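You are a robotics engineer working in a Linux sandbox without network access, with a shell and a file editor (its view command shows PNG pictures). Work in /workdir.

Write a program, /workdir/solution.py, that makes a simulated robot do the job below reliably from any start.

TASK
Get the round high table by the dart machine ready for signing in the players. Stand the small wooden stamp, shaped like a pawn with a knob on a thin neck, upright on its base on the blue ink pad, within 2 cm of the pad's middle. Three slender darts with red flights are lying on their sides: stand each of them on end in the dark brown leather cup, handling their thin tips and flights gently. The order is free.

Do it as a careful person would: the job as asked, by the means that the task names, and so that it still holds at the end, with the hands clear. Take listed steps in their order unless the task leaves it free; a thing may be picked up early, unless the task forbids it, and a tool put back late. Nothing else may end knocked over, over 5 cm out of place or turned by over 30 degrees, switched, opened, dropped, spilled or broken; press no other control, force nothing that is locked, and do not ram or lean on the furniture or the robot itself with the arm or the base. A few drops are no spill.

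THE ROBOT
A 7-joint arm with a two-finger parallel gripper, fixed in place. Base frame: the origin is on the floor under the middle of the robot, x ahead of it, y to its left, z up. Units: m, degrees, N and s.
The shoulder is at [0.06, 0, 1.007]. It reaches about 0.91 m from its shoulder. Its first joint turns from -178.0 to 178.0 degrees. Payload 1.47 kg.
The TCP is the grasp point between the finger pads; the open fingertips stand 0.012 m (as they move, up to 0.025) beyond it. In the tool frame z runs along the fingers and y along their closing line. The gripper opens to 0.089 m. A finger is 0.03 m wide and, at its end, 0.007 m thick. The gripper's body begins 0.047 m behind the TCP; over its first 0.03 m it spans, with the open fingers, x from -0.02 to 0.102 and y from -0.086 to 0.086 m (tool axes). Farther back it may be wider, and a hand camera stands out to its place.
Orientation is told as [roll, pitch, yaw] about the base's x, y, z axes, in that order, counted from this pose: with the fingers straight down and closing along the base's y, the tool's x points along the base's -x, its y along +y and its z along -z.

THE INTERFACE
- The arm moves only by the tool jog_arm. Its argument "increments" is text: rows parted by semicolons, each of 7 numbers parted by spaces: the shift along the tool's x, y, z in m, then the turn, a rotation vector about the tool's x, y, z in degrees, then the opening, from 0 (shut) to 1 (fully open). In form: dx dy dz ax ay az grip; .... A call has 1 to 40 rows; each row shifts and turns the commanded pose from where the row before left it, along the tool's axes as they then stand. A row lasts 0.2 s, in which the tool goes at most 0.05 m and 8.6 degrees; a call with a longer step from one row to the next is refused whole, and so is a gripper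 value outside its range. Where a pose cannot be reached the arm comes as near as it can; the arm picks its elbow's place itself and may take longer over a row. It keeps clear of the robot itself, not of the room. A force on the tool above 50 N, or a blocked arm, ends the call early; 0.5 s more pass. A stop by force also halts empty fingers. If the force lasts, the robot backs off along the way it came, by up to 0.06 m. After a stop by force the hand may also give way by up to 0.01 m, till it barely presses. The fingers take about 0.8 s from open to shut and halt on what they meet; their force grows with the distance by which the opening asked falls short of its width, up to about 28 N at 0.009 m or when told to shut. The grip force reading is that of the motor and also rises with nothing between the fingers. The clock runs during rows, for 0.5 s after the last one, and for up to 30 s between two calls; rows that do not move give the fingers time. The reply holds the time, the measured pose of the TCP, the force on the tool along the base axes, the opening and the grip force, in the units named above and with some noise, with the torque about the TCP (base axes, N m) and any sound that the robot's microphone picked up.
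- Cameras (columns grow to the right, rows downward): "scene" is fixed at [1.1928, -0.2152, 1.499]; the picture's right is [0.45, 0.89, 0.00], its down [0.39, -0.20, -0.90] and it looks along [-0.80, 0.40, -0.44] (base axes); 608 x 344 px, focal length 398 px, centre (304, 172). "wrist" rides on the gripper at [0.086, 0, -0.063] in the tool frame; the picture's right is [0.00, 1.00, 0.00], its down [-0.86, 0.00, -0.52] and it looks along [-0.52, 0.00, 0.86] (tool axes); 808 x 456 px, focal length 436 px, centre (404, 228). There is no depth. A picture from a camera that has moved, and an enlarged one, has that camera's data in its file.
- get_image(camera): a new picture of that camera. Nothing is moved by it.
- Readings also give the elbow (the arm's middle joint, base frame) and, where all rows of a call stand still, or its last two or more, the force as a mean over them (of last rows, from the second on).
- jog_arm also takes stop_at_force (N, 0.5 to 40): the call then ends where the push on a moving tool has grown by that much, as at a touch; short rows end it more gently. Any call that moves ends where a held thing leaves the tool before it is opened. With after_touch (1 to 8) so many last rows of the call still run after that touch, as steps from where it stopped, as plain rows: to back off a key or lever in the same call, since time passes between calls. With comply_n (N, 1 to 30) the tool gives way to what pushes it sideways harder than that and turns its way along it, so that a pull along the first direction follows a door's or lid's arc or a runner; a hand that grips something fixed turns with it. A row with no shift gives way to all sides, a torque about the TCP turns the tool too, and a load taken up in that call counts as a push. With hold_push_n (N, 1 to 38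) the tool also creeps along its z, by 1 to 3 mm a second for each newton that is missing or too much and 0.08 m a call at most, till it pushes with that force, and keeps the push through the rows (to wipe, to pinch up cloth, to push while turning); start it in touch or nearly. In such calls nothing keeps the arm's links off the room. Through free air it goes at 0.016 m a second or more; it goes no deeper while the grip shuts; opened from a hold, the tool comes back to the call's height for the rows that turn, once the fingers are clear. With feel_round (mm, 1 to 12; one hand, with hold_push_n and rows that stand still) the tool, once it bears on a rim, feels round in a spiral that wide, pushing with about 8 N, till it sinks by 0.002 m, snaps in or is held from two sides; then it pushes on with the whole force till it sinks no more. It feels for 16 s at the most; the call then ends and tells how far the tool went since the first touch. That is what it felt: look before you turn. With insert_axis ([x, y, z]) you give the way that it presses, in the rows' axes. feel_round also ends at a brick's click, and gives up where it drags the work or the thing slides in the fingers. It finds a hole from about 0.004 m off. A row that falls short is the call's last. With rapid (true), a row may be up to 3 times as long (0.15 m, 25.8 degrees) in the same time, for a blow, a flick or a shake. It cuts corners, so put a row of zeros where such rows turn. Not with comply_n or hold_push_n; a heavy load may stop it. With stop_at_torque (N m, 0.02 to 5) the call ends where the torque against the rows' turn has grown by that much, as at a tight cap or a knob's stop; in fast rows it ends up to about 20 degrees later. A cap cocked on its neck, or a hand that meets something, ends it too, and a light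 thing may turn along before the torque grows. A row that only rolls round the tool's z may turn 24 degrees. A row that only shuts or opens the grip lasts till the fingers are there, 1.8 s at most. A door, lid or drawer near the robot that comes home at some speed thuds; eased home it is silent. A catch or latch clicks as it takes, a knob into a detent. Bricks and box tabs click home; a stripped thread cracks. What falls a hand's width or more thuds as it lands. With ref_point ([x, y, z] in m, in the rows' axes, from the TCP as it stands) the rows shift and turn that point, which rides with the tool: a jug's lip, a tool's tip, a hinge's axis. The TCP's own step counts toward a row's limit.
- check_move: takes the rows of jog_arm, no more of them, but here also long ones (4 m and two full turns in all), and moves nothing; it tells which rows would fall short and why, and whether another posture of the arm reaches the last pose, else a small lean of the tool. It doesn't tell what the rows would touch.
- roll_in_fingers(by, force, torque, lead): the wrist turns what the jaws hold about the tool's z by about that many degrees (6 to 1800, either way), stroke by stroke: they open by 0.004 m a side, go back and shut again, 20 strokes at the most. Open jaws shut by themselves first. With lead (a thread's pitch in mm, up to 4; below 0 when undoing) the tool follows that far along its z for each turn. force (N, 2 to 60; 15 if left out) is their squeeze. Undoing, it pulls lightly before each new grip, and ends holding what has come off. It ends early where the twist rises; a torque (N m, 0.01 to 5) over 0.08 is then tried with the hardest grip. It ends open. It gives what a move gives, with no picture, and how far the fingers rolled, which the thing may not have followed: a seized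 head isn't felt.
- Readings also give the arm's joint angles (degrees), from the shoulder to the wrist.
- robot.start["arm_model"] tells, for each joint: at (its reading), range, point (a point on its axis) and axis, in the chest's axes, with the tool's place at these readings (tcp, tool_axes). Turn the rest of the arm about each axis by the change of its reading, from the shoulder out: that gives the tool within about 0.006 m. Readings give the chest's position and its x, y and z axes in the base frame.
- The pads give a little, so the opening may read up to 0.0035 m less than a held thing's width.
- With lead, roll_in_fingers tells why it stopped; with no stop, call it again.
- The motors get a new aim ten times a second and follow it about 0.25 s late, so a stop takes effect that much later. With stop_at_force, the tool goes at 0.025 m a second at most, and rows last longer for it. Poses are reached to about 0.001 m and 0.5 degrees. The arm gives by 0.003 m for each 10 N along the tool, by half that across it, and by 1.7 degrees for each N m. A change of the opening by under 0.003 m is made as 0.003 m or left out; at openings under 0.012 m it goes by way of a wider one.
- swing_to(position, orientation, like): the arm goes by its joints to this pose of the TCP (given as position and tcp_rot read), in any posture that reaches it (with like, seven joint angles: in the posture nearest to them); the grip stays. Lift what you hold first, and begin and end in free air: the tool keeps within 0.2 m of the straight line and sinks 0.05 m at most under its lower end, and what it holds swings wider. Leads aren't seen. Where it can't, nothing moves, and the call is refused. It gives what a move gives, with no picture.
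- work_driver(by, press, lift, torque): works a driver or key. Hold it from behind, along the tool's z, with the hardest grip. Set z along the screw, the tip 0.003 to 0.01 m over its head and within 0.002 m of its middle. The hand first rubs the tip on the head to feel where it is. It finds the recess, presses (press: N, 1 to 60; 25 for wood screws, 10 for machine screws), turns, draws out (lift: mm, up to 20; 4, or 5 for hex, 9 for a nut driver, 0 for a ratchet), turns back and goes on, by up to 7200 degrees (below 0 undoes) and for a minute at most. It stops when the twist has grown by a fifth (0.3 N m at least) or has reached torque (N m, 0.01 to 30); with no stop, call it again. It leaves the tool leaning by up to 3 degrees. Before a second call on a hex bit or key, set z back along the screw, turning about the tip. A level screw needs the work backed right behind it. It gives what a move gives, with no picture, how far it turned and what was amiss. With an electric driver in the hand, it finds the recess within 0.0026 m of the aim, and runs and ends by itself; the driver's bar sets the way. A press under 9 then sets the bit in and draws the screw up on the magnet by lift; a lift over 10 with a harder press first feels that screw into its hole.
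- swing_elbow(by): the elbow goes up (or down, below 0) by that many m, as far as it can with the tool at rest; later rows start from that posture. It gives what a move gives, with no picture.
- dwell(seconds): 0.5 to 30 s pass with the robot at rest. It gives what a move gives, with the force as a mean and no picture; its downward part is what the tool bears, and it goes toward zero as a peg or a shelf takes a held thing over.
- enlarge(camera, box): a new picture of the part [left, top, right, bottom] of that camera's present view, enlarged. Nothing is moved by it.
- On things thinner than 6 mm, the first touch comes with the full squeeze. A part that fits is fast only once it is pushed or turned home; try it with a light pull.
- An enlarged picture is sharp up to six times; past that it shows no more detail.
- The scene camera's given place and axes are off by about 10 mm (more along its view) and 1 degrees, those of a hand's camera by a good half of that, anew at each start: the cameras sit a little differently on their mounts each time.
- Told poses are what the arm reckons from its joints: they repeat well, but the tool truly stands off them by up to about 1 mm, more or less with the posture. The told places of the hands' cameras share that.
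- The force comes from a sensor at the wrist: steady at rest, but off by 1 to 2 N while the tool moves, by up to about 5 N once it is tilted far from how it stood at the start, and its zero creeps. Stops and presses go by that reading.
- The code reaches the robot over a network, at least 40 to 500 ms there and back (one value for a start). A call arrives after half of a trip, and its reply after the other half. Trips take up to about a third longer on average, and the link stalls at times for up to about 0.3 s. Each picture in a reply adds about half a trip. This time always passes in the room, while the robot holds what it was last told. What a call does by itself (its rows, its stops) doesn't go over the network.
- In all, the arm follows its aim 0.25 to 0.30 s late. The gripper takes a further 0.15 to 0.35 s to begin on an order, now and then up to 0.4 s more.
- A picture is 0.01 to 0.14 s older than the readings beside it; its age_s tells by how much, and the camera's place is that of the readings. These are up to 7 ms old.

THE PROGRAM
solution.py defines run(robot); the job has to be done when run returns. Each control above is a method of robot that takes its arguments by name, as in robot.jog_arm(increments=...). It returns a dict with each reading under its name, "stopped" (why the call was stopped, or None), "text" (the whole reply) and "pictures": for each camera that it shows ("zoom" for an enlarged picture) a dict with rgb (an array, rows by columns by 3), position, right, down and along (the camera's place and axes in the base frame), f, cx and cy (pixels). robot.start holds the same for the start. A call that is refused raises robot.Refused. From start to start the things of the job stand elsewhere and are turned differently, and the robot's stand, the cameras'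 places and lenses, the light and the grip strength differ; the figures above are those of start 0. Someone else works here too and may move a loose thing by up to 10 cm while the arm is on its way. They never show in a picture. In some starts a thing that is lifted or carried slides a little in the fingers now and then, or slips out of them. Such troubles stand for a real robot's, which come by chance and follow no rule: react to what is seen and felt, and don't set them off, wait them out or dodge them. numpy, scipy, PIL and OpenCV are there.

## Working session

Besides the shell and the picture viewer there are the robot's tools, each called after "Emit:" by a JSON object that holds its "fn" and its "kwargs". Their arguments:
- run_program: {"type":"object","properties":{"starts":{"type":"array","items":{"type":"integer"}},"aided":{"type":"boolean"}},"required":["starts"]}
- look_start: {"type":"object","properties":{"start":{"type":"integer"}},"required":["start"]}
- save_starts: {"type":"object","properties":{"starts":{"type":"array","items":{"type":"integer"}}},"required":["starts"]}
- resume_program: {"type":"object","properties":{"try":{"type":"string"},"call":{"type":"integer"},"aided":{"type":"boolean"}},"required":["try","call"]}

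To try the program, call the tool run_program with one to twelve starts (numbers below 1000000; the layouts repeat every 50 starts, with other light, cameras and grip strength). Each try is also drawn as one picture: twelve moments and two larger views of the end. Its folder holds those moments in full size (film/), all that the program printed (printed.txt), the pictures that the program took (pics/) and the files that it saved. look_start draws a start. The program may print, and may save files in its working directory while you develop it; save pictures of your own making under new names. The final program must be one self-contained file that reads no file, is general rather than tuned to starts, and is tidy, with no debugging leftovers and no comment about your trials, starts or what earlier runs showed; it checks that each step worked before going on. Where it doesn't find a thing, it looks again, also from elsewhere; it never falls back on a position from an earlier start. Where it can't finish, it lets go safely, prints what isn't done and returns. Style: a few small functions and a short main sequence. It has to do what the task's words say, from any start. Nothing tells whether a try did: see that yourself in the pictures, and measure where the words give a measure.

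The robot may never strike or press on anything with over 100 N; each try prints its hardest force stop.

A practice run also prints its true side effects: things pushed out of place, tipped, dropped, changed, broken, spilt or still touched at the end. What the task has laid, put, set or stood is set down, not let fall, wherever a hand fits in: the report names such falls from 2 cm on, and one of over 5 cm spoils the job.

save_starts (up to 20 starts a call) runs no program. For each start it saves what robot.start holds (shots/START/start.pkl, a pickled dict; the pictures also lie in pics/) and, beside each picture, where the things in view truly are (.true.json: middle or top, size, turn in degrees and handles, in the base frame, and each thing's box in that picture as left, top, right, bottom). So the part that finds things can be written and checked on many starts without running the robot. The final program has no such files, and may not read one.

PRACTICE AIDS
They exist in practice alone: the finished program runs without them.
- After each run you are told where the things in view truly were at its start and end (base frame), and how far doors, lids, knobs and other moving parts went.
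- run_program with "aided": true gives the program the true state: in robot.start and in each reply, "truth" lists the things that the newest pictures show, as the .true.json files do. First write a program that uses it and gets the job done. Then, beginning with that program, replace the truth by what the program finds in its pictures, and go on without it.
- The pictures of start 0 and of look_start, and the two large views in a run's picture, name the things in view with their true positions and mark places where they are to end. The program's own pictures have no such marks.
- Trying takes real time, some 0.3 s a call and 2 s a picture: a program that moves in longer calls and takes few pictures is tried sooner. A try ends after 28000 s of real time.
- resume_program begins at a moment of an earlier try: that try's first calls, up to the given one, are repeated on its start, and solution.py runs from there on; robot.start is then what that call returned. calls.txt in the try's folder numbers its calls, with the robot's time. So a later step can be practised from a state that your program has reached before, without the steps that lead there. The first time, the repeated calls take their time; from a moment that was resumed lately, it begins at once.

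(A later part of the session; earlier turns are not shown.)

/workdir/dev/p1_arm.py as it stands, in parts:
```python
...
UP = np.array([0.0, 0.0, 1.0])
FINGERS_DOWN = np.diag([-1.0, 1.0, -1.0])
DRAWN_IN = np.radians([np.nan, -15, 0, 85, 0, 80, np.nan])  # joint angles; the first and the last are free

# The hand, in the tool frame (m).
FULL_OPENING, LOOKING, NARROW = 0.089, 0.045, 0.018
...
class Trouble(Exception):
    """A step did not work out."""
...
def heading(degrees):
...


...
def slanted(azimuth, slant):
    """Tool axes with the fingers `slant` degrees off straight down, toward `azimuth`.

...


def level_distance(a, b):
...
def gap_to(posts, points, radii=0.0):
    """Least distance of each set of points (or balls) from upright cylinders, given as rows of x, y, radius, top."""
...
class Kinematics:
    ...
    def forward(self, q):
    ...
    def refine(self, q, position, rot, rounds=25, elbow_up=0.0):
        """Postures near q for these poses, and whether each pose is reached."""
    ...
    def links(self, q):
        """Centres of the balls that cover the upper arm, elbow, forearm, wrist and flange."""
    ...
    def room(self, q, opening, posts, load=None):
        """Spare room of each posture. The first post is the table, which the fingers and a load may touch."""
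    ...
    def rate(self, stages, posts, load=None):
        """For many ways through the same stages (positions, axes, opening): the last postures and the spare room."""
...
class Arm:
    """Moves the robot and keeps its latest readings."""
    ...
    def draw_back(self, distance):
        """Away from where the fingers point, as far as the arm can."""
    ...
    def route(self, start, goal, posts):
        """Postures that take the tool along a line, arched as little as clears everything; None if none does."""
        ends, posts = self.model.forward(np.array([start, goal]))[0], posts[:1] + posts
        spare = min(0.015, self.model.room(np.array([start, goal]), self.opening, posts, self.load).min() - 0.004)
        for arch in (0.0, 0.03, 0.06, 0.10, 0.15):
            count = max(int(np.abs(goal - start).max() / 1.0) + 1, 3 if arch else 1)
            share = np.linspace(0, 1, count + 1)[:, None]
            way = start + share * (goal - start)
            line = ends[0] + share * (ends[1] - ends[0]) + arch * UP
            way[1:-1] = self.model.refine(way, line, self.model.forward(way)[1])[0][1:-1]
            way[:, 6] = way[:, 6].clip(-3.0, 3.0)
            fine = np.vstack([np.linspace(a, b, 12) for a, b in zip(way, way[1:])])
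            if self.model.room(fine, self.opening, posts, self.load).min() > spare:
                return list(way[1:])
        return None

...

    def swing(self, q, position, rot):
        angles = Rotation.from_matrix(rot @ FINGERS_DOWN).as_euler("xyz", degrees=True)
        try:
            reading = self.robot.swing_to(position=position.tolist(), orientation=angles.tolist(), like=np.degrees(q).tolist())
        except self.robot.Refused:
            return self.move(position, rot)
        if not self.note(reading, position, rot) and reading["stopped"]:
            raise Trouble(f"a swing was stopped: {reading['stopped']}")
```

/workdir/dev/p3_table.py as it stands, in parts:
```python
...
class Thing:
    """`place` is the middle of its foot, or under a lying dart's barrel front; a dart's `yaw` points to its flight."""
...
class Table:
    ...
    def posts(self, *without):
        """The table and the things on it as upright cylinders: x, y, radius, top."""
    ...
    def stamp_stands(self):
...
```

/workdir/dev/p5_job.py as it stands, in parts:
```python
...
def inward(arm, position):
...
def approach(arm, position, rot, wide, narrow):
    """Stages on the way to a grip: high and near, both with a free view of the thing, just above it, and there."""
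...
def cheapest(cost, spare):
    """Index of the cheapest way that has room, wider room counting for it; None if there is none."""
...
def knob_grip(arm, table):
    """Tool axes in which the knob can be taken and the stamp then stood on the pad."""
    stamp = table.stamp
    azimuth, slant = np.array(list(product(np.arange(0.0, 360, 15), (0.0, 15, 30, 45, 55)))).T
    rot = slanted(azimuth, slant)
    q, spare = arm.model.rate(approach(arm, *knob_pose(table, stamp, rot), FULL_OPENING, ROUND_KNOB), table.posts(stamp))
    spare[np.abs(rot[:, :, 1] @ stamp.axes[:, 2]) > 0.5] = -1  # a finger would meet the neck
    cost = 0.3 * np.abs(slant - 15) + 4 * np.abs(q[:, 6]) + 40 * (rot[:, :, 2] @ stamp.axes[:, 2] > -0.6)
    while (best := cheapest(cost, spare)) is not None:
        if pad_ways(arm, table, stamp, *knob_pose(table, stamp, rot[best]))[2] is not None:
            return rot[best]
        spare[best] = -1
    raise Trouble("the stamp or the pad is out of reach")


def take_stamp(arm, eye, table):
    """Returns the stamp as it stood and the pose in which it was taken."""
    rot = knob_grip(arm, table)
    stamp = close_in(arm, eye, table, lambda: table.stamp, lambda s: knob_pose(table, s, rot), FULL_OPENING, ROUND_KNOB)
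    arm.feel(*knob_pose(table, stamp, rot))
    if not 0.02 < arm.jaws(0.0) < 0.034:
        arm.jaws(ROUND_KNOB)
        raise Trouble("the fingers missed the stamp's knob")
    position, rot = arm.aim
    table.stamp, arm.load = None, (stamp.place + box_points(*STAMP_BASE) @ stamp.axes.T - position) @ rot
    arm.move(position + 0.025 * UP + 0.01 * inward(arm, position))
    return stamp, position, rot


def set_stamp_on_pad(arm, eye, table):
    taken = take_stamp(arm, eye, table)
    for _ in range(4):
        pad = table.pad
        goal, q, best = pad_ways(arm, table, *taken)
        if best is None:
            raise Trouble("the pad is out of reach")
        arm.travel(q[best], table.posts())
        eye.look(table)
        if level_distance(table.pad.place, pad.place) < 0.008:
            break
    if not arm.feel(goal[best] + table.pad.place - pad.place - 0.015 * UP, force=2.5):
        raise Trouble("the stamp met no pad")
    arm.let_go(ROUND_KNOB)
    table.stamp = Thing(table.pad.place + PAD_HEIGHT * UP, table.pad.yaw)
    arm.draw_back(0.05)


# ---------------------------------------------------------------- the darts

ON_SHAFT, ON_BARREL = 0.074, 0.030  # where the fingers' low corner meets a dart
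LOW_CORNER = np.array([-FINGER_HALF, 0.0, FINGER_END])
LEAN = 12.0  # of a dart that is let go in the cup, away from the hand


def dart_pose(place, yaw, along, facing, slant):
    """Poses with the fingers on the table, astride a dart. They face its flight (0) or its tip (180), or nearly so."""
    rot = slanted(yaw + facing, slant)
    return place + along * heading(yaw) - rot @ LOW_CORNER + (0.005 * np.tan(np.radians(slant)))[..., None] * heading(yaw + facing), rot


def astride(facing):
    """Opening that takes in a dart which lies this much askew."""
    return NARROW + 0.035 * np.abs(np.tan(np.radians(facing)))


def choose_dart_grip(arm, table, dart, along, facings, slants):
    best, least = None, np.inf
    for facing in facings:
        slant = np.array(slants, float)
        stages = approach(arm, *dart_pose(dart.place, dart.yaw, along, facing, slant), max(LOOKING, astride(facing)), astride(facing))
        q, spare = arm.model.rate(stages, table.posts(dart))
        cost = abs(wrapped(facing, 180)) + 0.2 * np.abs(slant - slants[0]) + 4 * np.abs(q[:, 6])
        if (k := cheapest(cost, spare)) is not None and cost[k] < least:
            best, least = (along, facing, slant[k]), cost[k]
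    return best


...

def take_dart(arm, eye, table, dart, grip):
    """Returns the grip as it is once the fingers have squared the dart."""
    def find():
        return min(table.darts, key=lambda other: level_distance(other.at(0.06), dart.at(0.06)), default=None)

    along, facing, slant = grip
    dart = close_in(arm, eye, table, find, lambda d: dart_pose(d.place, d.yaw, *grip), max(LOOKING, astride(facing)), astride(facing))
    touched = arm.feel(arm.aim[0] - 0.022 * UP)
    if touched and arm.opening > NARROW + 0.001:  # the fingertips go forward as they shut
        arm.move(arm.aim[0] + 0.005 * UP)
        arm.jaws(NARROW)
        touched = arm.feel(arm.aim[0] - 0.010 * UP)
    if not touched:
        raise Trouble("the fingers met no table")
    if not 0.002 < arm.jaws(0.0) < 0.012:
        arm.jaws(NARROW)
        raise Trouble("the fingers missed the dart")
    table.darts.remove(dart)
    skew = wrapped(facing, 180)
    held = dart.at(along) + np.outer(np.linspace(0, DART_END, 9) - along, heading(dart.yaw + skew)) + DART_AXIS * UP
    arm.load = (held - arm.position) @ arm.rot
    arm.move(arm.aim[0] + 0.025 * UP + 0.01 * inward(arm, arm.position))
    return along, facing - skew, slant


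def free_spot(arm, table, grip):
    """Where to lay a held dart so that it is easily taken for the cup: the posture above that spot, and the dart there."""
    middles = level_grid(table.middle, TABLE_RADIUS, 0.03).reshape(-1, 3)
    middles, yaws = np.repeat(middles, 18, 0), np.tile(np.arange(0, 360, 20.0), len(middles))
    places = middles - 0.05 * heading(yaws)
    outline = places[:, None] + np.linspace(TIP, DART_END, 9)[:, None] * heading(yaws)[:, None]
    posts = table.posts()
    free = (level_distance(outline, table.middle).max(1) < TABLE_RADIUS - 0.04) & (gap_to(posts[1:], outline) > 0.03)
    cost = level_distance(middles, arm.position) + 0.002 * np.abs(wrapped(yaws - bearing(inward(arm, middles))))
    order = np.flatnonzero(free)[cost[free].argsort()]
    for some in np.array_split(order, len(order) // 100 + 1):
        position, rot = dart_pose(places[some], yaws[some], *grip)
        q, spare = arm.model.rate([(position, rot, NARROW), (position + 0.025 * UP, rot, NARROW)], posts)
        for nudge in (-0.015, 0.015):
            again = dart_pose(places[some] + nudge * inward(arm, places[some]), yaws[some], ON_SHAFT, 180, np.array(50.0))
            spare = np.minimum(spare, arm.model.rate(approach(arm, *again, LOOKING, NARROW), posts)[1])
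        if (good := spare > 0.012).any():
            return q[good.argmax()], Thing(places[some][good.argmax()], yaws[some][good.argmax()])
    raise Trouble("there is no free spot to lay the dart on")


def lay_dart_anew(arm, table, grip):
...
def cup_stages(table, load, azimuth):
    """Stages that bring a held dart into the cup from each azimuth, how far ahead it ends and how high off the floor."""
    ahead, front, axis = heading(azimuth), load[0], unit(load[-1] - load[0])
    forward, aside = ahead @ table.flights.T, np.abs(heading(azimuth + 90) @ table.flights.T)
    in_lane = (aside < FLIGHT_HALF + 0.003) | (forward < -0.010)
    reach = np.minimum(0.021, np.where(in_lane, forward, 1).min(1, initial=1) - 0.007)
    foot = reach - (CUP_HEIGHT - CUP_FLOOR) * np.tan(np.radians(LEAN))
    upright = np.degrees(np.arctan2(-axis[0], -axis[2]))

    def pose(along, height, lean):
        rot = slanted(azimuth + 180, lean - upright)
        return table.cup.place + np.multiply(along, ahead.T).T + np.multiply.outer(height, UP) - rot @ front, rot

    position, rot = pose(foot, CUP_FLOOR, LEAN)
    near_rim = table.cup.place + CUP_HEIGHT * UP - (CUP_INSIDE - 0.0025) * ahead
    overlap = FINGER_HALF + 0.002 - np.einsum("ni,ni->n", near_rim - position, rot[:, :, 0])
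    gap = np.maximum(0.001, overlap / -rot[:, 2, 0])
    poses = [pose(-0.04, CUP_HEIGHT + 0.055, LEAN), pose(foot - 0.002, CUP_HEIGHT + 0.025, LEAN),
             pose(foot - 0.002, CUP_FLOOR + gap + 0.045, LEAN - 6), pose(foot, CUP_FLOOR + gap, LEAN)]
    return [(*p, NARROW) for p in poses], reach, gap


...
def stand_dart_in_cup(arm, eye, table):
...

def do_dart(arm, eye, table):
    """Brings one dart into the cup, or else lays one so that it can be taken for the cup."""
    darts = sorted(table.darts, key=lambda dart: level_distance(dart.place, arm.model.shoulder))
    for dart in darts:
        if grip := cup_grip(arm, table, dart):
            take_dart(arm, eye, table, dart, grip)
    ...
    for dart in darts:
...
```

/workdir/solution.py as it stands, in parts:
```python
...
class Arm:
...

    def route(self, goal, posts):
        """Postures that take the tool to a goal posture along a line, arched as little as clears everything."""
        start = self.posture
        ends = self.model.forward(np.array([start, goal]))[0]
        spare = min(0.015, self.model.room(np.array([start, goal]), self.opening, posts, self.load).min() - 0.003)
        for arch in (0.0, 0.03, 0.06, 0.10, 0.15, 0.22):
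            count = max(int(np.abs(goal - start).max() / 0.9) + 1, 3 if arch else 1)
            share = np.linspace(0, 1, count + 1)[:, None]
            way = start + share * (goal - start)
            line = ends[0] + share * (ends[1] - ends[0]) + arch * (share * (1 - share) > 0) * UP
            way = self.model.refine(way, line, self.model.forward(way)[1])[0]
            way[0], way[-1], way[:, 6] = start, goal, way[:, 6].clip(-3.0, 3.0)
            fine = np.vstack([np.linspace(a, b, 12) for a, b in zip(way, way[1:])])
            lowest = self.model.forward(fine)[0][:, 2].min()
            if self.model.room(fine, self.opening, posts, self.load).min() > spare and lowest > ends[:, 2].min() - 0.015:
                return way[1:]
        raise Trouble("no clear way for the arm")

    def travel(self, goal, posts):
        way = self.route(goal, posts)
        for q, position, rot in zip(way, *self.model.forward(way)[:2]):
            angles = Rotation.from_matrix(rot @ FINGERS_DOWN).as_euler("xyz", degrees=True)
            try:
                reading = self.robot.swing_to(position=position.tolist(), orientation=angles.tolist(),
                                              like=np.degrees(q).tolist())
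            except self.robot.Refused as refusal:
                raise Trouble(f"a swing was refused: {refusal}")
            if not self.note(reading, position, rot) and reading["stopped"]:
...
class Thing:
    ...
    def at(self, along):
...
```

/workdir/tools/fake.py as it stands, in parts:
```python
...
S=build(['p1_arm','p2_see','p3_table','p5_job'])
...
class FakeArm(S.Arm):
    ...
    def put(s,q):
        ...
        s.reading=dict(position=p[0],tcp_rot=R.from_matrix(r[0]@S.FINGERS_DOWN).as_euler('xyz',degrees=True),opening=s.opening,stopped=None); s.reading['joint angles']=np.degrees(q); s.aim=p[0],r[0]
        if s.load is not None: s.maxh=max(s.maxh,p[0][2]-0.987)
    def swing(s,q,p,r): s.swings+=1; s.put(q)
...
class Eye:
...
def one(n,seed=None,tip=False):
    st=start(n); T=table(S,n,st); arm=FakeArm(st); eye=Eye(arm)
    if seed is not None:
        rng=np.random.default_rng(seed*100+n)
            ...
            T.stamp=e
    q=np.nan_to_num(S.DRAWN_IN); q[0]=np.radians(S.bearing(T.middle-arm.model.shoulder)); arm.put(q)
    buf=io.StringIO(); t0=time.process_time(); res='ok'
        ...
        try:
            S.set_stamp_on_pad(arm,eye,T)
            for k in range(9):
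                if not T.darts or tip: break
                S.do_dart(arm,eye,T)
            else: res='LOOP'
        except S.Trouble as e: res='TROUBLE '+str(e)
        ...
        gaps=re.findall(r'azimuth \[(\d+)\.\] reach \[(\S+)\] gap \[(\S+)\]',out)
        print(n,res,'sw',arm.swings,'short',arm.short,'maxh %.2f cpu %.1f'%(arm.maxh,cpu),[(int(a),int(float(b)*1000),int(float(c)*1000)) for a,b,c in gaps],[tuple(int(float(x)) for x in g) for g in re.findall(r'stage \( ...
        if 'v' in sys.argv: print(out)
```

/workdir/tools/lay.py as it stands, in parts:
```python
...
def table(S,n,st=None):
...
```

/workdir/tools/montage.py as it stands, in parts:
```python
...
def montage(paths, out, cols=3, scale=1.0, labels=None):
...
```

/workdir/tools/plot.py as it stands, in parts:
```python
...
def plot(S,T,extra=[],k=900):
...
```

View /workdir/view/lay.png

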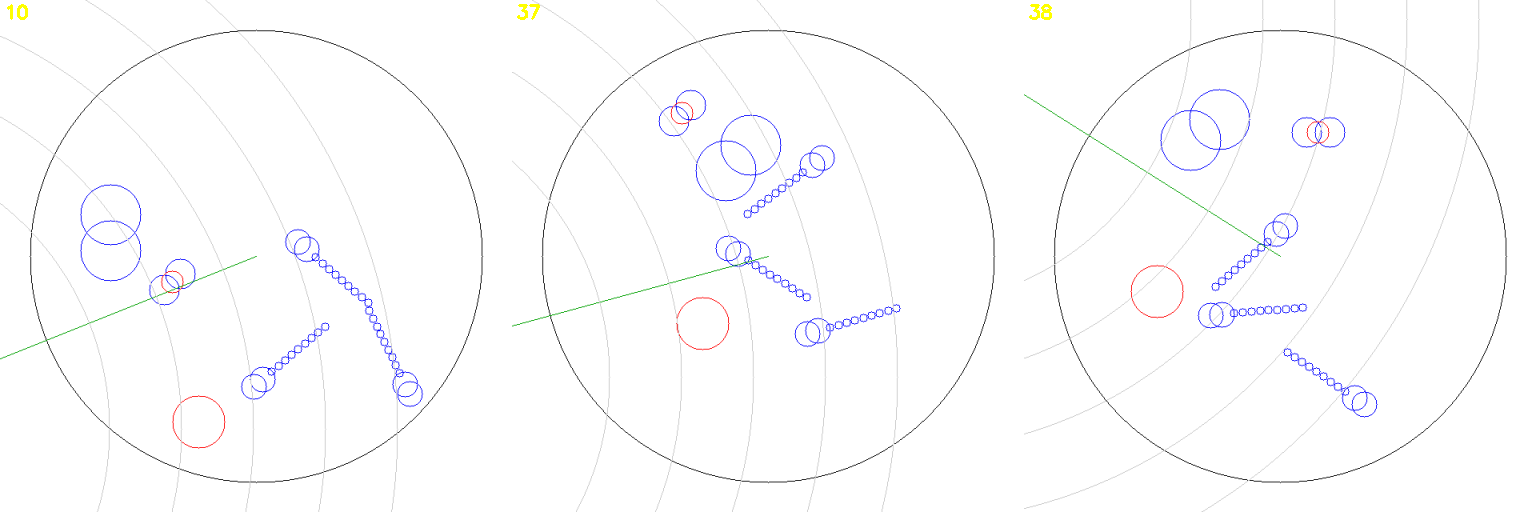

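```bash
cd /workdir && python3 - <<'E'
s=open('dev/p1_arm.py').read()
a=s.index('        for arch in (0.0, 0.03'); b=s.index('            way[:, 6] = way[:, 6].clip')
s=s[:a]+'''        even = list(np.linspace(0, 1, int(np.abs(goal - start).max() / 1.0) + 2))
        for arch, shares in [(0, even), *product((0.03, 0.06, 0.10, 0.15), ([0] + even, even + [1], [0] + even + [1]))]:
            share = np.array(shares)[:, None]
            way = start + share * (goal - start)
            line = ends[0] + share * (ends[1] - ends[0]) + arch * UP
            way[1:-1] = self.model.refine(way, line, self.model.forward(way)[1])[0][1:-1]
'''+s[b:]
open('dev/p1_arm.py','w').write(s)
s=open('dev/p5_job.py').read()
s=s.replace("(forward < -0.010)","(forward < -0.020)")
a=s.index('def choose_dart_grip'); b=s.index('def take_dart')
s=s[:a]+'''def dart_stages(arm, place, yaw, along, facing, slant):
    return approach(arm, *dart_pose(place, yaw, along, facing, slant), np.maximum(LOOKING, astride(facing)), astride(facing))


def choose_dart_grip(arm, table, dart, alongs, skews, ends, slants):
    """The grip (place along the dart, facing, slant) with the least skew that has room; None if none has."""
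    for skew in skews:
        along, facing, slant = np.array(list(product(alongs, {end + way * skew for end in ends for way in (1, -1)}, slants)), float).T
        stages = approach(arm, *dart_pose(dart.place, dart.yaw, along, facing, slant), max(LOOKING, astride(skew)), astride(skew))
        q, spare = arm.model.rate(stages, table.posts(dart))
        best = cheapest(1000 * np.abs(along - alongs[0]) + 0.2 * np.abs(slant - slants[0]) + 4 * np.abs(q[:, 6]), spare)
        if best is not None:
            return along[best], facing[best], slant[best]
    return None


def cup_grip(arm, table, dart):
    """A grip on the shaft with the fingers slanted toward the tip: only so do they fit into the cup's mouth."""
    return choose_dart_grip(arm, table, dart, [ON_SHAFT], [0], [180], [50, 45])


def any_grip(arm, table, dart):
    """A grip on the barrel. Fingers that come askew turn the dart as they shut."""
    return choose_dart_grip(arm, table, dart, [ON_BARREL, 0.015, 0.042], [0, 10, 20, 30, 45], [0, 180], [20, 8, 30, 40, 50, 60])


'''+s[b:]
a=s.index('def dart_stages'); b=s.index('def choose_dart_grip'); s=s[:a]+s[b:]
a=s.index('def dart_pose'); b=s.index('def astride')
s=s[:a]+'''def dart_pose(place, yaw, along, facing, slant):
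    """Poses with the fingers on the table, astride a dart. They face its flight (0) or its tip (180), or nearly so."""
    rot = slanted(yaw + facing, slant)
    return place + np.asarray(along)[..., None] * heading(yaw) - rot @ LOW_CORNER, rot


'''+s[b:]
a=s.index('    for some in np.array_split(order'); b=s.index('    raise Trouble("there is no free spot')
s=s[:a]+'''    for next_grip in ((ON_SHAFT, 180, 50), (ON_BARREL, 0, 8)):  # the second takes one more laying
        for some in np.array_split(order, len(order) // 100 + 1):
            position, rot = dart_pose(places[some], yaws[some], *grip)
            q, spare = arm.model.rate([(position, rot, NARROW), (position + 0.025 * UP, rot, NARROW)], posts)
            for nudge in (-0.015, 0.015):
                if (spare > 0.012).any():
                    again = dart_pose(places[some] + nudge * inward(arm, places[some]), yaws[some], *next_grip)
                    spare = np.minimum(spare, arm.model.rate(approach(arm, *again, LOOKING, NARROW), posts)[1])
            if (good := spare > 0.012).any():
                return q[good.argmax()], Thing(places[some][good.argmax()], yaws[some][good.argmax()])
'''+s[b:]
a=s.index('def do_dart')
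s=s[:a]+'''def next_step(arm, eye, table):
    """Puts a dart in the cup, or lays one so that it can be taken for the cup, or else sets the stamp on the pad."""
    darts = sorted(table.darts, key=lambda dart: level_distance(dart.place, arm.model.shoulder))
    for dart in darts:
        if grip := cup_grip(arm, table, dart):
            take_dart(arm, eye, table, dart, grip)
            return stand_dart_in_cup(arm, eye, table)
    for dart in darts:
        if grip := any_grip(arm, table, dart):
            print("   stage", *grip)
            return lay_dart_anew(arm, table, take_dart(arm, eye, table, dart, grip))
    if table.stamp_stands():
        raise Trouble("no dart can be reached")
    set_stamp_on_pad(arm, eye, table)
'''
open('dev/p5_job.py','w').write(s)
s=open('tools/fake.py').read()
s=s.replace('''            S.set_stamp_on_pad(arm,eye,T)
            for k in range(9):
                if not T.darts or tip: break
                S.do_dart(arm,eye,T)
''','''            if tip: T.darts=[]
            for k in range(11):
                if not T.darts and T.stamp_stands(): break
                S.next_step(arm,eye,T)
''')
s=s.replace('''r'stage \\(0.03, (\\S+), np.float64\\((\\S+)\\)\\)\'''',"r'stage \\S+ (\\S+) (\\S+)'")
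open('tools/fake.py','w').write(s)
E
python3 tools/fake.py -
```

```text
0 ok sw 40 short 0 maxh 0.33 cpu 2.6 [(312, 21, 1), (42, 21, 1), (312, 12, 1)] [(170, 20), (-10, 50)]
1 TROUBLE the stamp or the pad is out of reach sw 24 short 0 maxh 0.29 cpu 2.0 [(192, 21, 1), (282, 21, 1), (192, 12, 1)] [(170, 50), (200, 60)]
2 ok sw 32 short 0 maxh 0.33 cpu 2.0 [(264, 21, 1), (354, 21, 1), (264, 12, 1)] [(0, 30)]
3 ok sw 20 short 0 maxh 0.26 cpu 1.3 [(264, 21, 1), (174, 21, 1), (174, 12, 1)] [(180, 20)]
4 ok sw 30 short 0 maxh 0.29 cpu 2.1 [(300, 21, 1), (30, 21, 1), (300, 12, 7)] [(0, 20), (180, 20)]
5 ok sw 28 short 0 maxh 0.29 cpu 1.4 [(108, 21, 1), (18, 21, 1), (18, 12, 1)] [(0, 20)]
6 ok sw 35 short 0 maxh 0.29 cpu 2.2 [(288, 21, 1), (18, 21, 1), (18, 12, 1)] [(0, 20), (180, 20)]
7 ok sw 27 short 0 maxh 0.29 cpu 1.5 [(264, 21, 1), (354, 21, 1), (354, 12, 1)] [(0, 20)]
8 ok sw 49 short 0 maxh 0.33 cpu 3.6 [(204, 21, 1), (294, 21, 1), (294, 12, 1)] [(0, 20), (0, 30)]
9 ok sw 45 short 0 maxh 0.33 cpu 2.9 [(318, 21, 1), (48, 21, 1), (318, 12, 1)] [(0, 8), (0, 20), (0, 20)]
10 ok sw 37 short 0 maxh 0.29 cpu 5.2 [(72, 21, 1), (342, 21, 1), (72, 12, 7)] [(180, 20), (20, 50), (180, 20)]
11 ok sw 43 short 0 maxh 0.42 cpu 2.8 [(42, 21, 1), (312, 21, 1), (312, 12, 1)] [(0, 20), (10, 30), (180, 20)]
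12 ok sw 38 short 0 maxh 0.44 cpu 3.0 [(354, 21, 1), (84, 21, 1), (354, 12, 1)] [(0, 30), (180, 20), (10, 40)]
13 ok sw 31 short 0 maxh 0.29 cpu 1.5 [(330, 21, 1), (60, 21, 1), (60, 12, 1)] [(0, 20)]
14 ok sw 26 short 0 maxh 0.26 cpu 1.4 [(102, 21, 1), (192, 21, 1), (102, 12, 1)] [(0, 20)]
15 ok sw 24 short 0 maxh 0.26 cpu 1.4 [(66, 21, 1), (156, 21, 1), (156, 12, 1)] [(180, 20)]
16 TROUBLE there is no clear way for the arm sw 17 short 0 maxh 0.23 cpu 2.6 [(318, 21, 1)] [(0, 20), (180, 20)]
17 ok sw 37 short 0 maxh 0.24 cpu 1.8 [(24, 21, 1), (312, 13, 5), (24, 12, 1)] [(0, 20), (0, 20)]
18 ok sw 37 short 0 maxh 0.33 cpu 2.1 [(318, 21, 1), (48, 21, 1), (318, 12, 1)] [(0, 20), (200, 40)]
19 ok sw 22 short 0 maxh 0.33 cpu 2.0 [(240, 21, 1), (330, 21, 1), (240, 12, 7)] [(180, 20), (180, 20)]
20 ok sw 37 short 0 maxh 0.26 cpu 3.0 [(30, 21, 1), (300, 21, 1), (30, 12, 7)] [(0, 20), (180, 8), (180, 20)]
21 ok sw 34 short 0 maxh 0.25 cpu 2.7 [(324, 21, 1), (54, 21, 1), (54, 12, 1)] [(0, 20), (180, 20), (180, 30)]
22 ok sw 38 short 0 maxh 0.51 cpu 2.1 [(90, 21, 1), (180, 21, 1), (90, 12, 1)] [(0, 8), (0, 20)]
23 ok sw 29 short 0 maxh 0.33 cpu 1.8 [(324, 21, 1), (54, 21, 1), (324, 12, 1)] [(10, 20)]
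24 ok sw 24 short 0 maxh 0.29 cpu 2.2 [(246, 21, 1), (336, 21, 1), (336, 12, 1)] [(180, 20), (180, 20)]
25 ok sw 28 short 0 maxh 0.29 cpu 2.5 [(312, 21, 1), (42, 21, 1), (42, 12, 1)] [(180, 20), (180, 50), (180, 20)]
26 ok sw 38 short 0 maxh 0.29 cpu 3.1 [(300, 21, 1), (30, 21, 1), (300, 12, 1)] [(180, 20), (180, 20), (0, 30)]
27 ok sw 28 short 0 maxh 0.23 cpu 1.5 [(78, 21, 1), (168, 21, 1), (168, 12, 1)] [(0, 20)]
28 ok sw 35 short 0 maxh 0.49 cpu 2.6 [(306, 21, 1), (18, 13, 5), (306, 12, 1)] [(180, 20), (0, 30)]
29 ok sw 40 short 0 maxh 0.33 cpu 2.0 [(318, 21, 1), (48, 21, 1), (318, 12, 1)] [(0, 30)]
30 ok sw 38 short 0 maxh 0.29 cpu 2.0 [(198, 21, 1), (288, 21, 1), (288, 12, 1)] [(0, 20), (0, 20)]
31 ok sw 33 short 0 maxh 0.29 cpu 2.5 [(24, 21, 1), (294, 21, 1), (294, 12, 1)] [(0, 20), (180, 20), (180, 20)]
32 ok sw 34 short 0 maxh 0.26 cpu 1.8 [(42, 21, 1), (54, 11, 2), (54, 4, 16)] [(0, 20), (0, 20)]
33 ok sw 34 short 0 maxh 0.33 cpu 2.1 [(138, 21, 1), (48, 21, 1), (138, 12, 1)] [(180, 20), (-10, 30)]
34 ok sw 30 short 0 maxh 0.29 cpu 1.8 [(318, 21, 1), (48, 21, 1), (318, 12, 1)] [(0, 30)]
35 ok sw 34 short 0 maxh 0.29 cpu 2.3 [(312, 21, 1), (42, 21, 1), (312, 12, 1)] [(180, 20), (0, 20)]
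36 ok sw 35 short 0 maxh 0.33 cpu 1.8 [(318, 21, 1), (48, 21, 1), (48, 12, 1)] [(0, 30)]
37 ok sw 35 short 0 maxh 0.29 cpu 2.1 [(72, 21, 1), (342, 21, 1), (342, 12, 1)] [(0, 20), (180, 30)]
38 ok sw 44 short 0 maxh 0.33 cpu 4.3 [(330, 21, 1), (240, 21, 1), (330, 12, 1)] [(180, 20), (180, 8), (0, 20), (180, 20)]
39 ok sw 31 short 0 maxh 0.33 cpu 1.6 [(306, 21, 1), (18, 13, 1), (18, 12, 1)] [(0, 20)]
```

```bash
cd /workdir && cat > /tmp/t3.py <<'E'
import sys; sys.path.insert(0,'/workdir/tools')
from fake import *
orig=S.Arm.route
def route(self,start,goal,posts):
    w=orig(self,start,goal,posts)
    if w is None:
        P=posts[:1]+posts
        even=np.linspace(0,1,int(np.abs(goal-start).max()/1.0)+2); share=np.array([0,*even,1])[:,None]
        ends=self.model.forward(np.array([start,goal]))[0]
        way=start+share*(goal-start); line=ends[0]+share*(ends[1]-ends[0])+0.10*S.UP
        r,ok=self.model.refine(way,line,self.model.forward(way)[1]); way[1:-1]=r[1:-1]
        print('FAIL load',self.load is not None,file=sys.stderr)
        for q,o in zip(way,ok):
            p,rot=self.model.forward(q[None])[:2]
            print('  ',np.degrees(q).round().astype(int),o,(p[0]-[0,0,.987]).round(3),'tilt %d'%np.degrees(np.arccos(-rot[0,2,2])),'room %.3f'%self.model.room(q[None],self.opening,P,self.load)[0],'links %.3f'%(S.gap_to(P,self.model.links(q[None]),self.model.LINK_RADII)[0]-0.012),file=sys.stderr)
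    return w
S.Arm.route=route
for n in (0,2,9,16,22):
    print('start',n,file=sys.stderr); one(n)
E
python3 /tmp/t3.py 2>&1 | head -120
```

```text
start 0
FAIL load True
   [  -2   42   -1   57   51   88 -101] False [0.714 0.15  0.053] tilt 50 room 0.025 links 0.082
   [ -6  52   8  33  45 101 -84] False [0.704 0.156 0.106] tilt 50 room 0.078 links 0.096
   [ 61  79 156  33 141 162 237] False [0.39  0.386 0.116] tilt 46 room 0.025 links 0.069
   [ 24  86  53  33 -40 170  19] False [ 0.391  0.211 -0.088] tilt 95 room -0.168 links -0.168
   [  -9   54 -167   33 -155  149 -287] False [0.558 0.018 0.316] tilt 24 room 0.125 links 0.133
   [ 40  57 -25  33 -32 118  89] False [0.627 0.131 0.069] tilt 56 room 0.020 links 0.065
   [ 34  45   0  52 -46 104 111] False [0.649 0.176 0.053] tilt 50 room 0.025 links 0.071
FAIL load False
   [ 34  45   0  52 -46 104 111] False [0.649 0.176 0.053] tilt 50 room 0.015 links 0.071
   [ 40  57 -25  33 -32 118  89] False [0.627 0.131 0.068] tilt 56 room 0.012 links 0.065
   [   5   42 -167   33 -167  145 -311] False [0.501 0.1   0.42 ] tilt 30 room 0.160 links 0.160
   [ 25  96  56  33  39 170 110] False [ 0.339  0.293 -0.026] tilt 114 room -0.185 links -0.185
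   [ 15  34 167  33 165 147 325] False [0.444 0.036 0.474] tilt 35 room 0.180 links 0.180
   [-13  62  42  33  30 143 -62] False [0.508 0.143 0.105] tilt 74 room -0.040 links 0.049
   [ -15   34    0   50   49  113 -102] False [0.621 0.046 0.178] tilt 50 room 0.067 links 0.156
start 2
FAIL load True
   [  3  43   0  50  28  74 -69] False [0.767 0.136 0.054] tilt 30 room 0.025 links 0.095
   [ -1  52  15  33  14  96 -57] False [0.714 0.151 0.053] tilt 25 room 0.017 links 0.078
   [ 11  87  16  33   4 169  -9] False [ 0.416  0.122 -0.1  ] tilt 108 room -0.241 links -0.241
   [ 13  93   7  33  -7 170  22] False [ 0.407  0.083 -0.148] tilt 115 room -0.318 links -0.318
   [-15  97 -78  33 -31 170 -43] False [ 0.388 -0.233  0.008] tilt 105 room -0.062 links -0.062
   [ -29   99 -110   33  -98  170  -81] False [ 0.456 -0.216  0.075] tilt 95 room 0.029 links 0.029
   [ 23  49  -1  35 -26 111 116] False [0.655 0.118 0.054] tilt 29 room 0.025 links 0.030
start 9
FAIL load False
   [  12   46    0   39   19  100 -105] False [0.659 0.22  0.053] tilt 20 room 0.015 links 0.065
   [ 29  91  55  33  -8 170 -66] False [ 0.326  0.273 -0.082] tilt 102 room -0.186 links -0.186
   [ 37  82  23  33 -55 170 -86] False [ 0.414  0.208 -0.059] tilt 103 room -0.171 links -0.171
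   [  -2   54 -167   33 -151  151 -338] False [0.54  0.083 0.318] tilt 24 room 0.091 links 0.091
   [ -15   59 -167   33 -143  160 -258] False [ 0.522 -0.024  0.271] tilt 24 room 0.096 links 0.096
   [ 53  55 -36  33 -30 130  69] False [0.544 0.193 0.127] tilt 61 room 0.019 links 0.080
   [ 50  33   0  52 -49 109  99] False [0.56  0.293 0.178] tilt 50 room 0.094 links 0.131
start 16
FAIL load False
   [ 19  47   0  40 -19  89  78] False [0.729 0.141 0.053] tilt 20 room 0.015 links 0.070
   [ 19  61 -17  33  -6 127  68] False [ 0.584  0.058 -0.051] tilt 44 room -0.081 links -0.020
   [ 46  51 -31  33 -31 118  68] False [0.606 0.159 0.14 ] tilt 54 room -0.013 links 0.115
   [ 41  32   0  54 -50 101  94] False [0.621 0.231 0.178] tilt 50 room 0.055 links 0.172
FAIL load False
   [ 19  47   0  40 -19  89  78] False [0.729 0.141 0.053] tilt 20 room 0.015 links 0.070
   [ 19  61 -17  33  -6 127  68] False [ 0.584  0.058 -0.051] tilt 44 room -0.081 links -0.020
   [ 19  23   0  39 -10 101  76] True [0.612 0.145 0.292] tilt 19 room 0.133 links 0.234
   [ 19   9   0  34   0 107  78] True [0.495 0.149 0.431] tilt 29 room 0.256 links 0.256
   [ 19 -15   0  85   0  80  78] True [0.495 0.149 0.331] tilt 29 room 0.178 links 0.283
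start 22
```

```bash
cd /workdir && python3 - <<'E'
s=open('dev/p1_arm.py').read()
a=s.index('    def route(self'); b=s.index('    def swing(self')
s=s[:a]+'''    def route(self, goal, posts):
        """Postures that take the tool to a goal posture along a line, arched as little as clears everything."""
        start, model, posts = self.posture, self.model, posts[:1] + posts
        ends = model.forward(np.array([start, goal]))[0]
        spare = min(0.015, model.room(np.array([start, goal]), self.opening, posts, self.load).min() - 0.004)
        even = list(np.linspace(0, 1, int(np.abs(goal - start).max() / 1.0) + 2))
        shapes = even, [0] + even, even + [1], [0] + even + [1]
        for arch, shares in product((0.0, 0.03, 0.06, 0.10, 0.15, 0.22), shapes):
            share = np.array(shares)[:, None]
            way, line = start + share * (goal - start), ends[0] + share * (ends[1] - ends[0]) + arch * UP
            position, rot = model.forward(way)[:2]
            exact, reached = model.refine(way, line, rot)
            way[:, 1] -= (line - position)[:, 2] / level_distance(position, model.shoulder)
            way[reached] = exact[reached]
            way[:, 6] = way[:, 6].clip(-3.0, 3.0)
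            way[0], way[-1] = start, goal
            fine = np.vstack([np.linspace(a, b, 12) for a, b in zip(way, way[1:])])
            if model.room(fine, self.opening, posts, self.load).min() > spare:
                return way[1:]
        raise Trouble("there is no clear way for the arm")

    def travel(self, goal, posts):
        way = self.route(goal, posts)
        for q, position, rot in zip(way, *self.model.forward(way)[:2]):
            self.swing(q, position, rot)

'''+s[b:]
s=s.replace('''DRAWN_IN = np.radians([np.nan, -15, 0, 85, 0, 80, np.nan])  # joint angles; the first and the last are free
''','')
open('dev/p1_arm.py','w').write(s)
s=open('dev/p5_job.py').read()
a=s.index('def next_step')
s=s[:a]+'''def move_a_dart(arm, eye, table, darts):
    """Puts one of these darts in the cup, or else lays one so that it can be taken for the cup; tells whether it could."""
    darts = sorted(darts, key=lambda dart: level_distance(dart.place, arm.model.shoulder))
    for choose, dart in product((cup_grip, any_grip), darts):
        if grip := choose(arm, table, dart):
            if choose is any_grip: print("   stage", *grip)
            grip = take_dart(arm, eye, table, dart, grip)
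            stand_dart_in_cup(arm, eye, table) if choose is cup_grip else lay_dart_anew(arm, table, grip)
            return True
    return False


def next_step(arm, eye, table):
    """First the darts that a stamp on the pad would shut in, then the stamp, then the other darts."""
    by_pad = [dart for dart in table.darts if level_distance(dart.at(ON_BARREL), table.pad.place) < 0.11]
    if not table.stamp_stands() and (move_a_dart(arm, eye, table, by_pad) or move_stamp(arm, eye, table)):
        return
    if not move_a_dart(arm, eye, table, table.darts):
        raise Trouble("what is left cannot be reached")
'''
s=s.replace('''    raise Trouble("the stamp or the pad is out of reach")''','''    return None''')
s=s.replace('''def take_stamp(arm, eye, table):
    """Returns the stamp as it stood and the pose in which it was taken."""
    rot = knob_grip(arm, table)
''','''def take_stamp(arm, eye, table, rot):
    """Returns the stamp as it stood and the pose in which it was taken."""
''')
s=s.replace('''def set_stamp_on_pad(arm, eye, table):
    taken = take_stamp(arm, eye, table)
''','''def set_stamp_on_pad(arm, eye, table, taken):
''')
s=s.replace('''    arm.draw_back(0.05)

''','''    arm.draw_back(0.05)


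def move_stamp(arm, eye, table):
    """Stands the stamp on the pad; tells whether it could be reached."""
    rot = knob_grip(arm, table)
    if rot is not None:
        set_stamp_on_pad(arm, eye, table, take_stamp(arm, eye, table, rot))
    return rot is not None

''',1)
open('dev/p5_job.py','w').write(s)
s=open('tools/fake.py').read()
s=s.replace("q=np.nan_to_num(S.DRAWN_IN)","q=np.radians([0,-15,0,85,0,80,0.])")
s=s.replace("s.maxh=max(s.maxh,p[0][2]-0.987)","s.maxh=max(s.maxh,p[0][2]-0.987); s.via=max(s.via,S.level_distance(p[0],s.T.middle))")
s=s.replace("eye=Eye(arm)\n","eye=Eye(arm); arm.T=T\n").replace("'maxh %.2f cpu %.1f'%(arm.maxh,cpu)","'maxh %.2f maxr %.2f cpu %.1f'%(arm.maxh,arm.via,cpu)")
open('tools/fake.py','w').write(s)
E
python3 tools/fake.py - > /tmp/f0.txt & python3 tools/fake.py 1 > /tmp/f1.txt; wait; cut -c1-170 /tmp/f0.txt; grep -v " ok .*short 0" /tmp/f1.txt
```

```text
0 ok sw 34 short 0 maxh 0.33 maxr 0.23 cpu 2.9 [(312, 21, 1), (42, 21, 1), (312, 12, 1)] [(170, 20), (-10, 50)]
1 ok sw 25 short 0 maxh 0.29 maxr 0.26 cpu 2.4 [(192, 21, 1), (282, 21, 1), (192, 12, 1)] [(170, 50), (200, 60)]
2 ok sw 24 short 0 maxh 0.29 maxr 0.25 cpu 1.8 [(264, 21, 1), (354, 21, 1), (264, 12, 1)] [(0, 30)]
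3 ok sw 21 short 0 maxh 0.26 maxr 0.25 cpu 1.6 [(264, 21, 1), (174, 21, 1), (174, 12, 1)] [(180, 20)]
4 ok sw 27 short 0 maxh 0.29 maxr 0.21 cpu 2.2 [(300, 21, 1), (30, 21, 1), (30, 12, 1)] [(0, 20), (180, 20)]
5 ok sw 25 short 0 maxh 0.29 maxr 0.26 cpu 1.7 [(108, 21, 1), (18, 21, 1), (18, 12, 1)] [(0, 20)]
6 ok sw 30 short 0 maxh 0.29 maxr 0.27 cpu 2.9 [(288, 21, 1), (18, 21, 1), (288, 12, 1)] [(0, 20), (180, 20)]
7 ok sw 25 short 0 maxh 0.29 maxr 0.26 cpu 1.8 [(264, 21, 1), (354, 21, 1), (354, 12, 1)] [(0, 20)]
8 ok sw 37 short 0 maxh 0.25 maxr 0.24 cpu 2.5 [(204, 21, 1), (294, 21, 1), (294, 12, 1)] [(0, 20), (0, 30)]
9 ok sw 44 short 0 maxh 0.33 maxr 0.24 cpu 3.4 [(318, 21, 1), (48, 21, 1), (318, 12, 1)] [(0, 8), (0, 20), (0, 20)]
10 ok sw 34 short 0 maxh 0.26 maxr 0.29 cpu 5.4 [(72, 21, 1), (342, 21, 1), (342, 12, 7)] [(180, 20), (20, 50), (180, 20)]
11 ok sw 33 short 0 maxh 0.26 maxr 0.20 cpu 2.5 [(96, 21, 1), (6, 21, 1), (96, 12, 1)] [(0, 20), (0, 40)]
12 ok sw 33 short 0 maxh 0.32 maxr 0.23 cpu 3.2 [(336, 21, 1), (66, 21, 1), (336, 12, 1)] [(0, 30), (180, 20), (20, 30)]
13 ok sw 27 short 0 maxh 0.29 maxr 0.27 cpu 1.8 [(330, 21, 1), (60, 21, 1), (60, 12, 1)] [(0, 20)]
14 ok sw 23 short 0 maxh 0.26 maxr 0.20 cpu 1.6 [(102, 21, 1), (192, 21, 1), (102, 12, 1)] [(0, 20)]
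15 ok sw 22 short 0 maxh 0.33 maxr 0.28 cpu 2.3 [(330, 21, 1), (240, 21, 1), (330, 12, 1)] [(180, 20), (180, 8)]
16 ok sw 38 short 0 maxh 0.26 maxr 0.22 cpu 3.4 [(24, 21, 1), (294, 21, 1), (24, 12, 1)] [(0, 20), (180, 20), (0, 40)]
17 ok sw 34 short 0 maxh 0.26 maxr 0.22 cpu 2.3 [(24, 21, 1), (312, 13, 5), (24, 12, 1)] [(0, 20), (0, 20)]
18 ok sw 30 short 0 maxh 0.29 maxr 0.20 cpu 2.4 [(318, 21, 1), (48, 21, 1), (318, 12, 1)] [(0, 20), (200, 40)]
19 ok sw 20 short 0 maxh 0.33 maxr 0.26 cpu 2.2 [(240, 21, 1), (330, 21, 1), (240, 12, 1)] [(180, 20), (180, 20)]
20 ok sw 29 short 0 maxh 0.33 maxr 0.25 cpu 2.3 [(330, 21, 1), (60, 21, 1), (60, 12, 1)] [(0, 8), (180, 20)]
21 ok sw 31 short 0 maxh 0.32 maxr 0.28 cpu 2.9 [(324, 21, 1), (54, 21, 1), (54, 12, 1)] [(0, 20), (180, 20), (180, 30)]
22 ok sw 36 short 0 maxh 0.29 maxr 0.24 cpu 2.3 [(90, 21, 1), (180, 21, 1), (90, 12, 1)] [(0, 8), (0, 20)]
23 ok sw 24 short 0 maxh 0.33 maxr 0.26 cpu 2.7 [(348, 21, 1), (258, 21, 1), (348, 12, 1)] [(10, 20)]
24 ok sw 21 short 0 maxh 0.29 maxr 0.24 cpu 1.6 [(246, 21, 1), (336, 21, 1), (336, 12, 1)] [(180, 20)]
25 ok sw 28 short 0 maxh 0.29 maxr 0.25 cpu 3.1 [(96, 21, 1), (24, 13, 5), (96, 12, 1)] [(180, 20), (180, 50), (180, 20)]
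26 ok sw 29 short 0 maxh 0.29 maxr 0.25 cpu 3.0 [(300, 21, 1), (30, 21, 1), (300, 12, 1)] [(180, 20), (180, 20), (0, 30)]
27 ok sw 27 short 0 maxh 0.26 maxr 0.25 cpu 1.7 [(78, 21, 1), (168, 21, 1), (168, 12, 1)] [(0, 20)]
28 ok sw 29 short 0 maxh 0.32 maxr 0.25 cpu 2.7 [(306, 21, 1), (18, 13, 1), (306, 12, 1)] [(180, 20), (0, 30)]
29 ok sw 32 short 0 maxh 0.33 maxr 0.17 cpu 2.0 [(318, 21, 1), (48, 21, 1), (318, 12, 1)] [(0, 30)]
30 ok sw 35 short 0 maxh 0.29 maxr 0.26 cpu 2.2 [(198, 21, 1), (108, 21, 1), (108, 12, 1)] [(0, 20), (0, 20)]
31 ok sw 31 short 0 maxh 0.29 maxr 0.27 cpu 2.7 [(24, 21, 1), (294, 21, 1), (294, 12, 1)] [(0, 20), (180, 20), (180, 20)]
32 ok sw 32 short 0 maxh 0.26 maxr 0.26 cpu 2.0 [(42, 21, 1), (54, 11, 2), (54, 4, 16)] [(0, 20), (0, 20)]
33 ok sw 31 short 0 maxh 0.26 maxr 0.25 cpu 2.3 [(138, 21, 1), (48, 21, 1), (138, 12, 1)] [(180, 20), (-10, 30)]
34 ok sw 25 short 0 maxh 0.29 maxr 0.27 cpu 2.1 [(318, 21, 1), (48, 21, 1), (318, 12, 1)] [(0, 30)]
35 ok sw 27 short 0 maxh 0.29 maxr 0.24 cpu 2.4 [(312, 21, 1), (42, 21, 1), (42, 12, 1)] [(180, 20), (0, 20)]
36 ok sw 25 short 0 maxh 0.33 maxr 0.20 cpu 1.9 [(318, 21, 1), (48, 21, 1), (318, 12, 1)] [(0, 30)]
37 ok sw 32 short 0 maxh 0.32 maxr 0.23 cpu 3.6 [(24, 21, 1), (294, 21, 1), (294, 12, 1)] [(0, 20), (190, 8), (180, 30)]
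38 TROUBLE there is no clear way for the arm sw 13 short 0 maxh 0.23 maxr 0.20 cpu 2.0 [(258, 21, 1)] [(180, 20), (180, 8)]
39 ok sw 27 short 0 maxh 0.29 maxr 0.23 cpu 1.7 [(306, 21, 1), (18, 13, 1), (18, 12, 1)] [(0, 20)]
37 TROUBLE what is left cannot be reached sw 22 short 0 maxh 0.25 maxr 0.24 cpu 3.2 [(78, 21, 1), (348, 21, 1)] [(170, 50), (180, 30)]
```

```bash
cd /workdir && python3 - <<'E'
s=open('dev/p1_arm.py').read()
s=s.replace('''ends[0] + share * (ends[1] - ends[0]) + arch * UP
''','''ends[0] + share * (ends[1] - ends[0])
            line[:, 2] = line[:, 2].clip(ends[:, 2].min() + arch)
''').replace("(0.0, 0.03, 0.06, 0.10, 0.15, 0.22), shapes","(0.0, 0.03, 0.06, 0.10, 0.15, 0.20, 0.27), shapes")
open('dev/p1_arm.py','w').write(s)
E
cat > /tmp/t3.py <<'E'
import sys; sys.path.insert(0,'/workdir/tools')
from fake import *; from plot import plot; from montage import montage
orig=S.Arm.route; ims=[]
def route(self,goal,posts):
    try: return orig(self,goal,posts)
    except S.Trouble:
        P=posts[:1]+posts; a=self.posture; b=a.copy(); b[1]-=0.2
        for q in list(np.linspace(a,b,6))+list(np.linspace(goal-0.2*np.eye(7)[1],goal,6)):
            p,rot=self.model.forward(q[None])[:2]
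            print('  ',np.degrees(q).round().astype(int),(p[0]-[0,0,.987]).round(3),'tilt %d'%np.degrees(np.arccos(-rot[0,2,2])),'room %.3f'%self.model.room(q[None],self.opening,P,self.load)[0],'links %.3f'%(S.gap_to(P,self.model.links(q[None]),self.model.LINK_RADII)[0]-0.012),file=sys.stderr)
        raise
S.Arm.route=route
for n,seed in ((38,None),(37,1)):
    print('start',n,file=sys.stderr); r=one(n,seed); print(r[0]); ims.append(plot(S,r[1].T,[r[1].position]))
montage(ims,'/workdir/view/lay.png',2,0.8)
E
python3 /tmp/t3.py 2>&1 | head -120
```

```text
start 38
   [-39  33   0  62   6  80 -45] [ 0.576 -0.396  0.051] tilt 8 room 0.009 links 0.076
   [-39  30   0  62   6  80 -45] [ 0.574 -0.395  0.077] tilt 9 room 0.009 links 0.093
   [-39  28   0  62   6  80 -45] [ 0.572 -0.393  0.103] tilt 11 room 0.007 links 0.111
   [-39  26   0  62   6  80 -45] [ 0.569 -0.391  0.129] tilt 13 room 0.004 links 0.130
   [-39  23   0  62   6  80 -45] [ 0.566 -0.388  0.155] tilt 15 room 0.001 links 0.150
   [-39  21   0  62   6  80 -45] [ 0.561 -0.384  0.18 ] tilt 18 room 0.015 links 0.171
   [-38  22   0  61  -7  82  63] [ 0.533 -0.408  0.179] tilt 16 room 0.067 links 0.171
   [-38  24   0  61  -7  82  63] [ 0.538 -0.412  0.154] tilt 14 room 0.047 links 0.150
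   [-38  26   0  61  -7  82  63] [ 0.542 -0.415  0.128] tilt 12 room 0.029 links 0.130
   [-38  29   0  61  -7  82  63] [ 0.545 -0.417  0.103] tilt 10 room 0.021 links 0.111
   [-38  31   0  61  -7  82  63] [ 0.547 -0.419  0.077] tilt 9 room 0.024 links 0.093
   [-38  33   0  61  -7  82  63] [ 0.548 -0.42   0.051] tilt 8 room 0.025 links 0.077
start 37
TROUBLE there is no clear way for the arm
TROUBLE what is left cannot be reached
```

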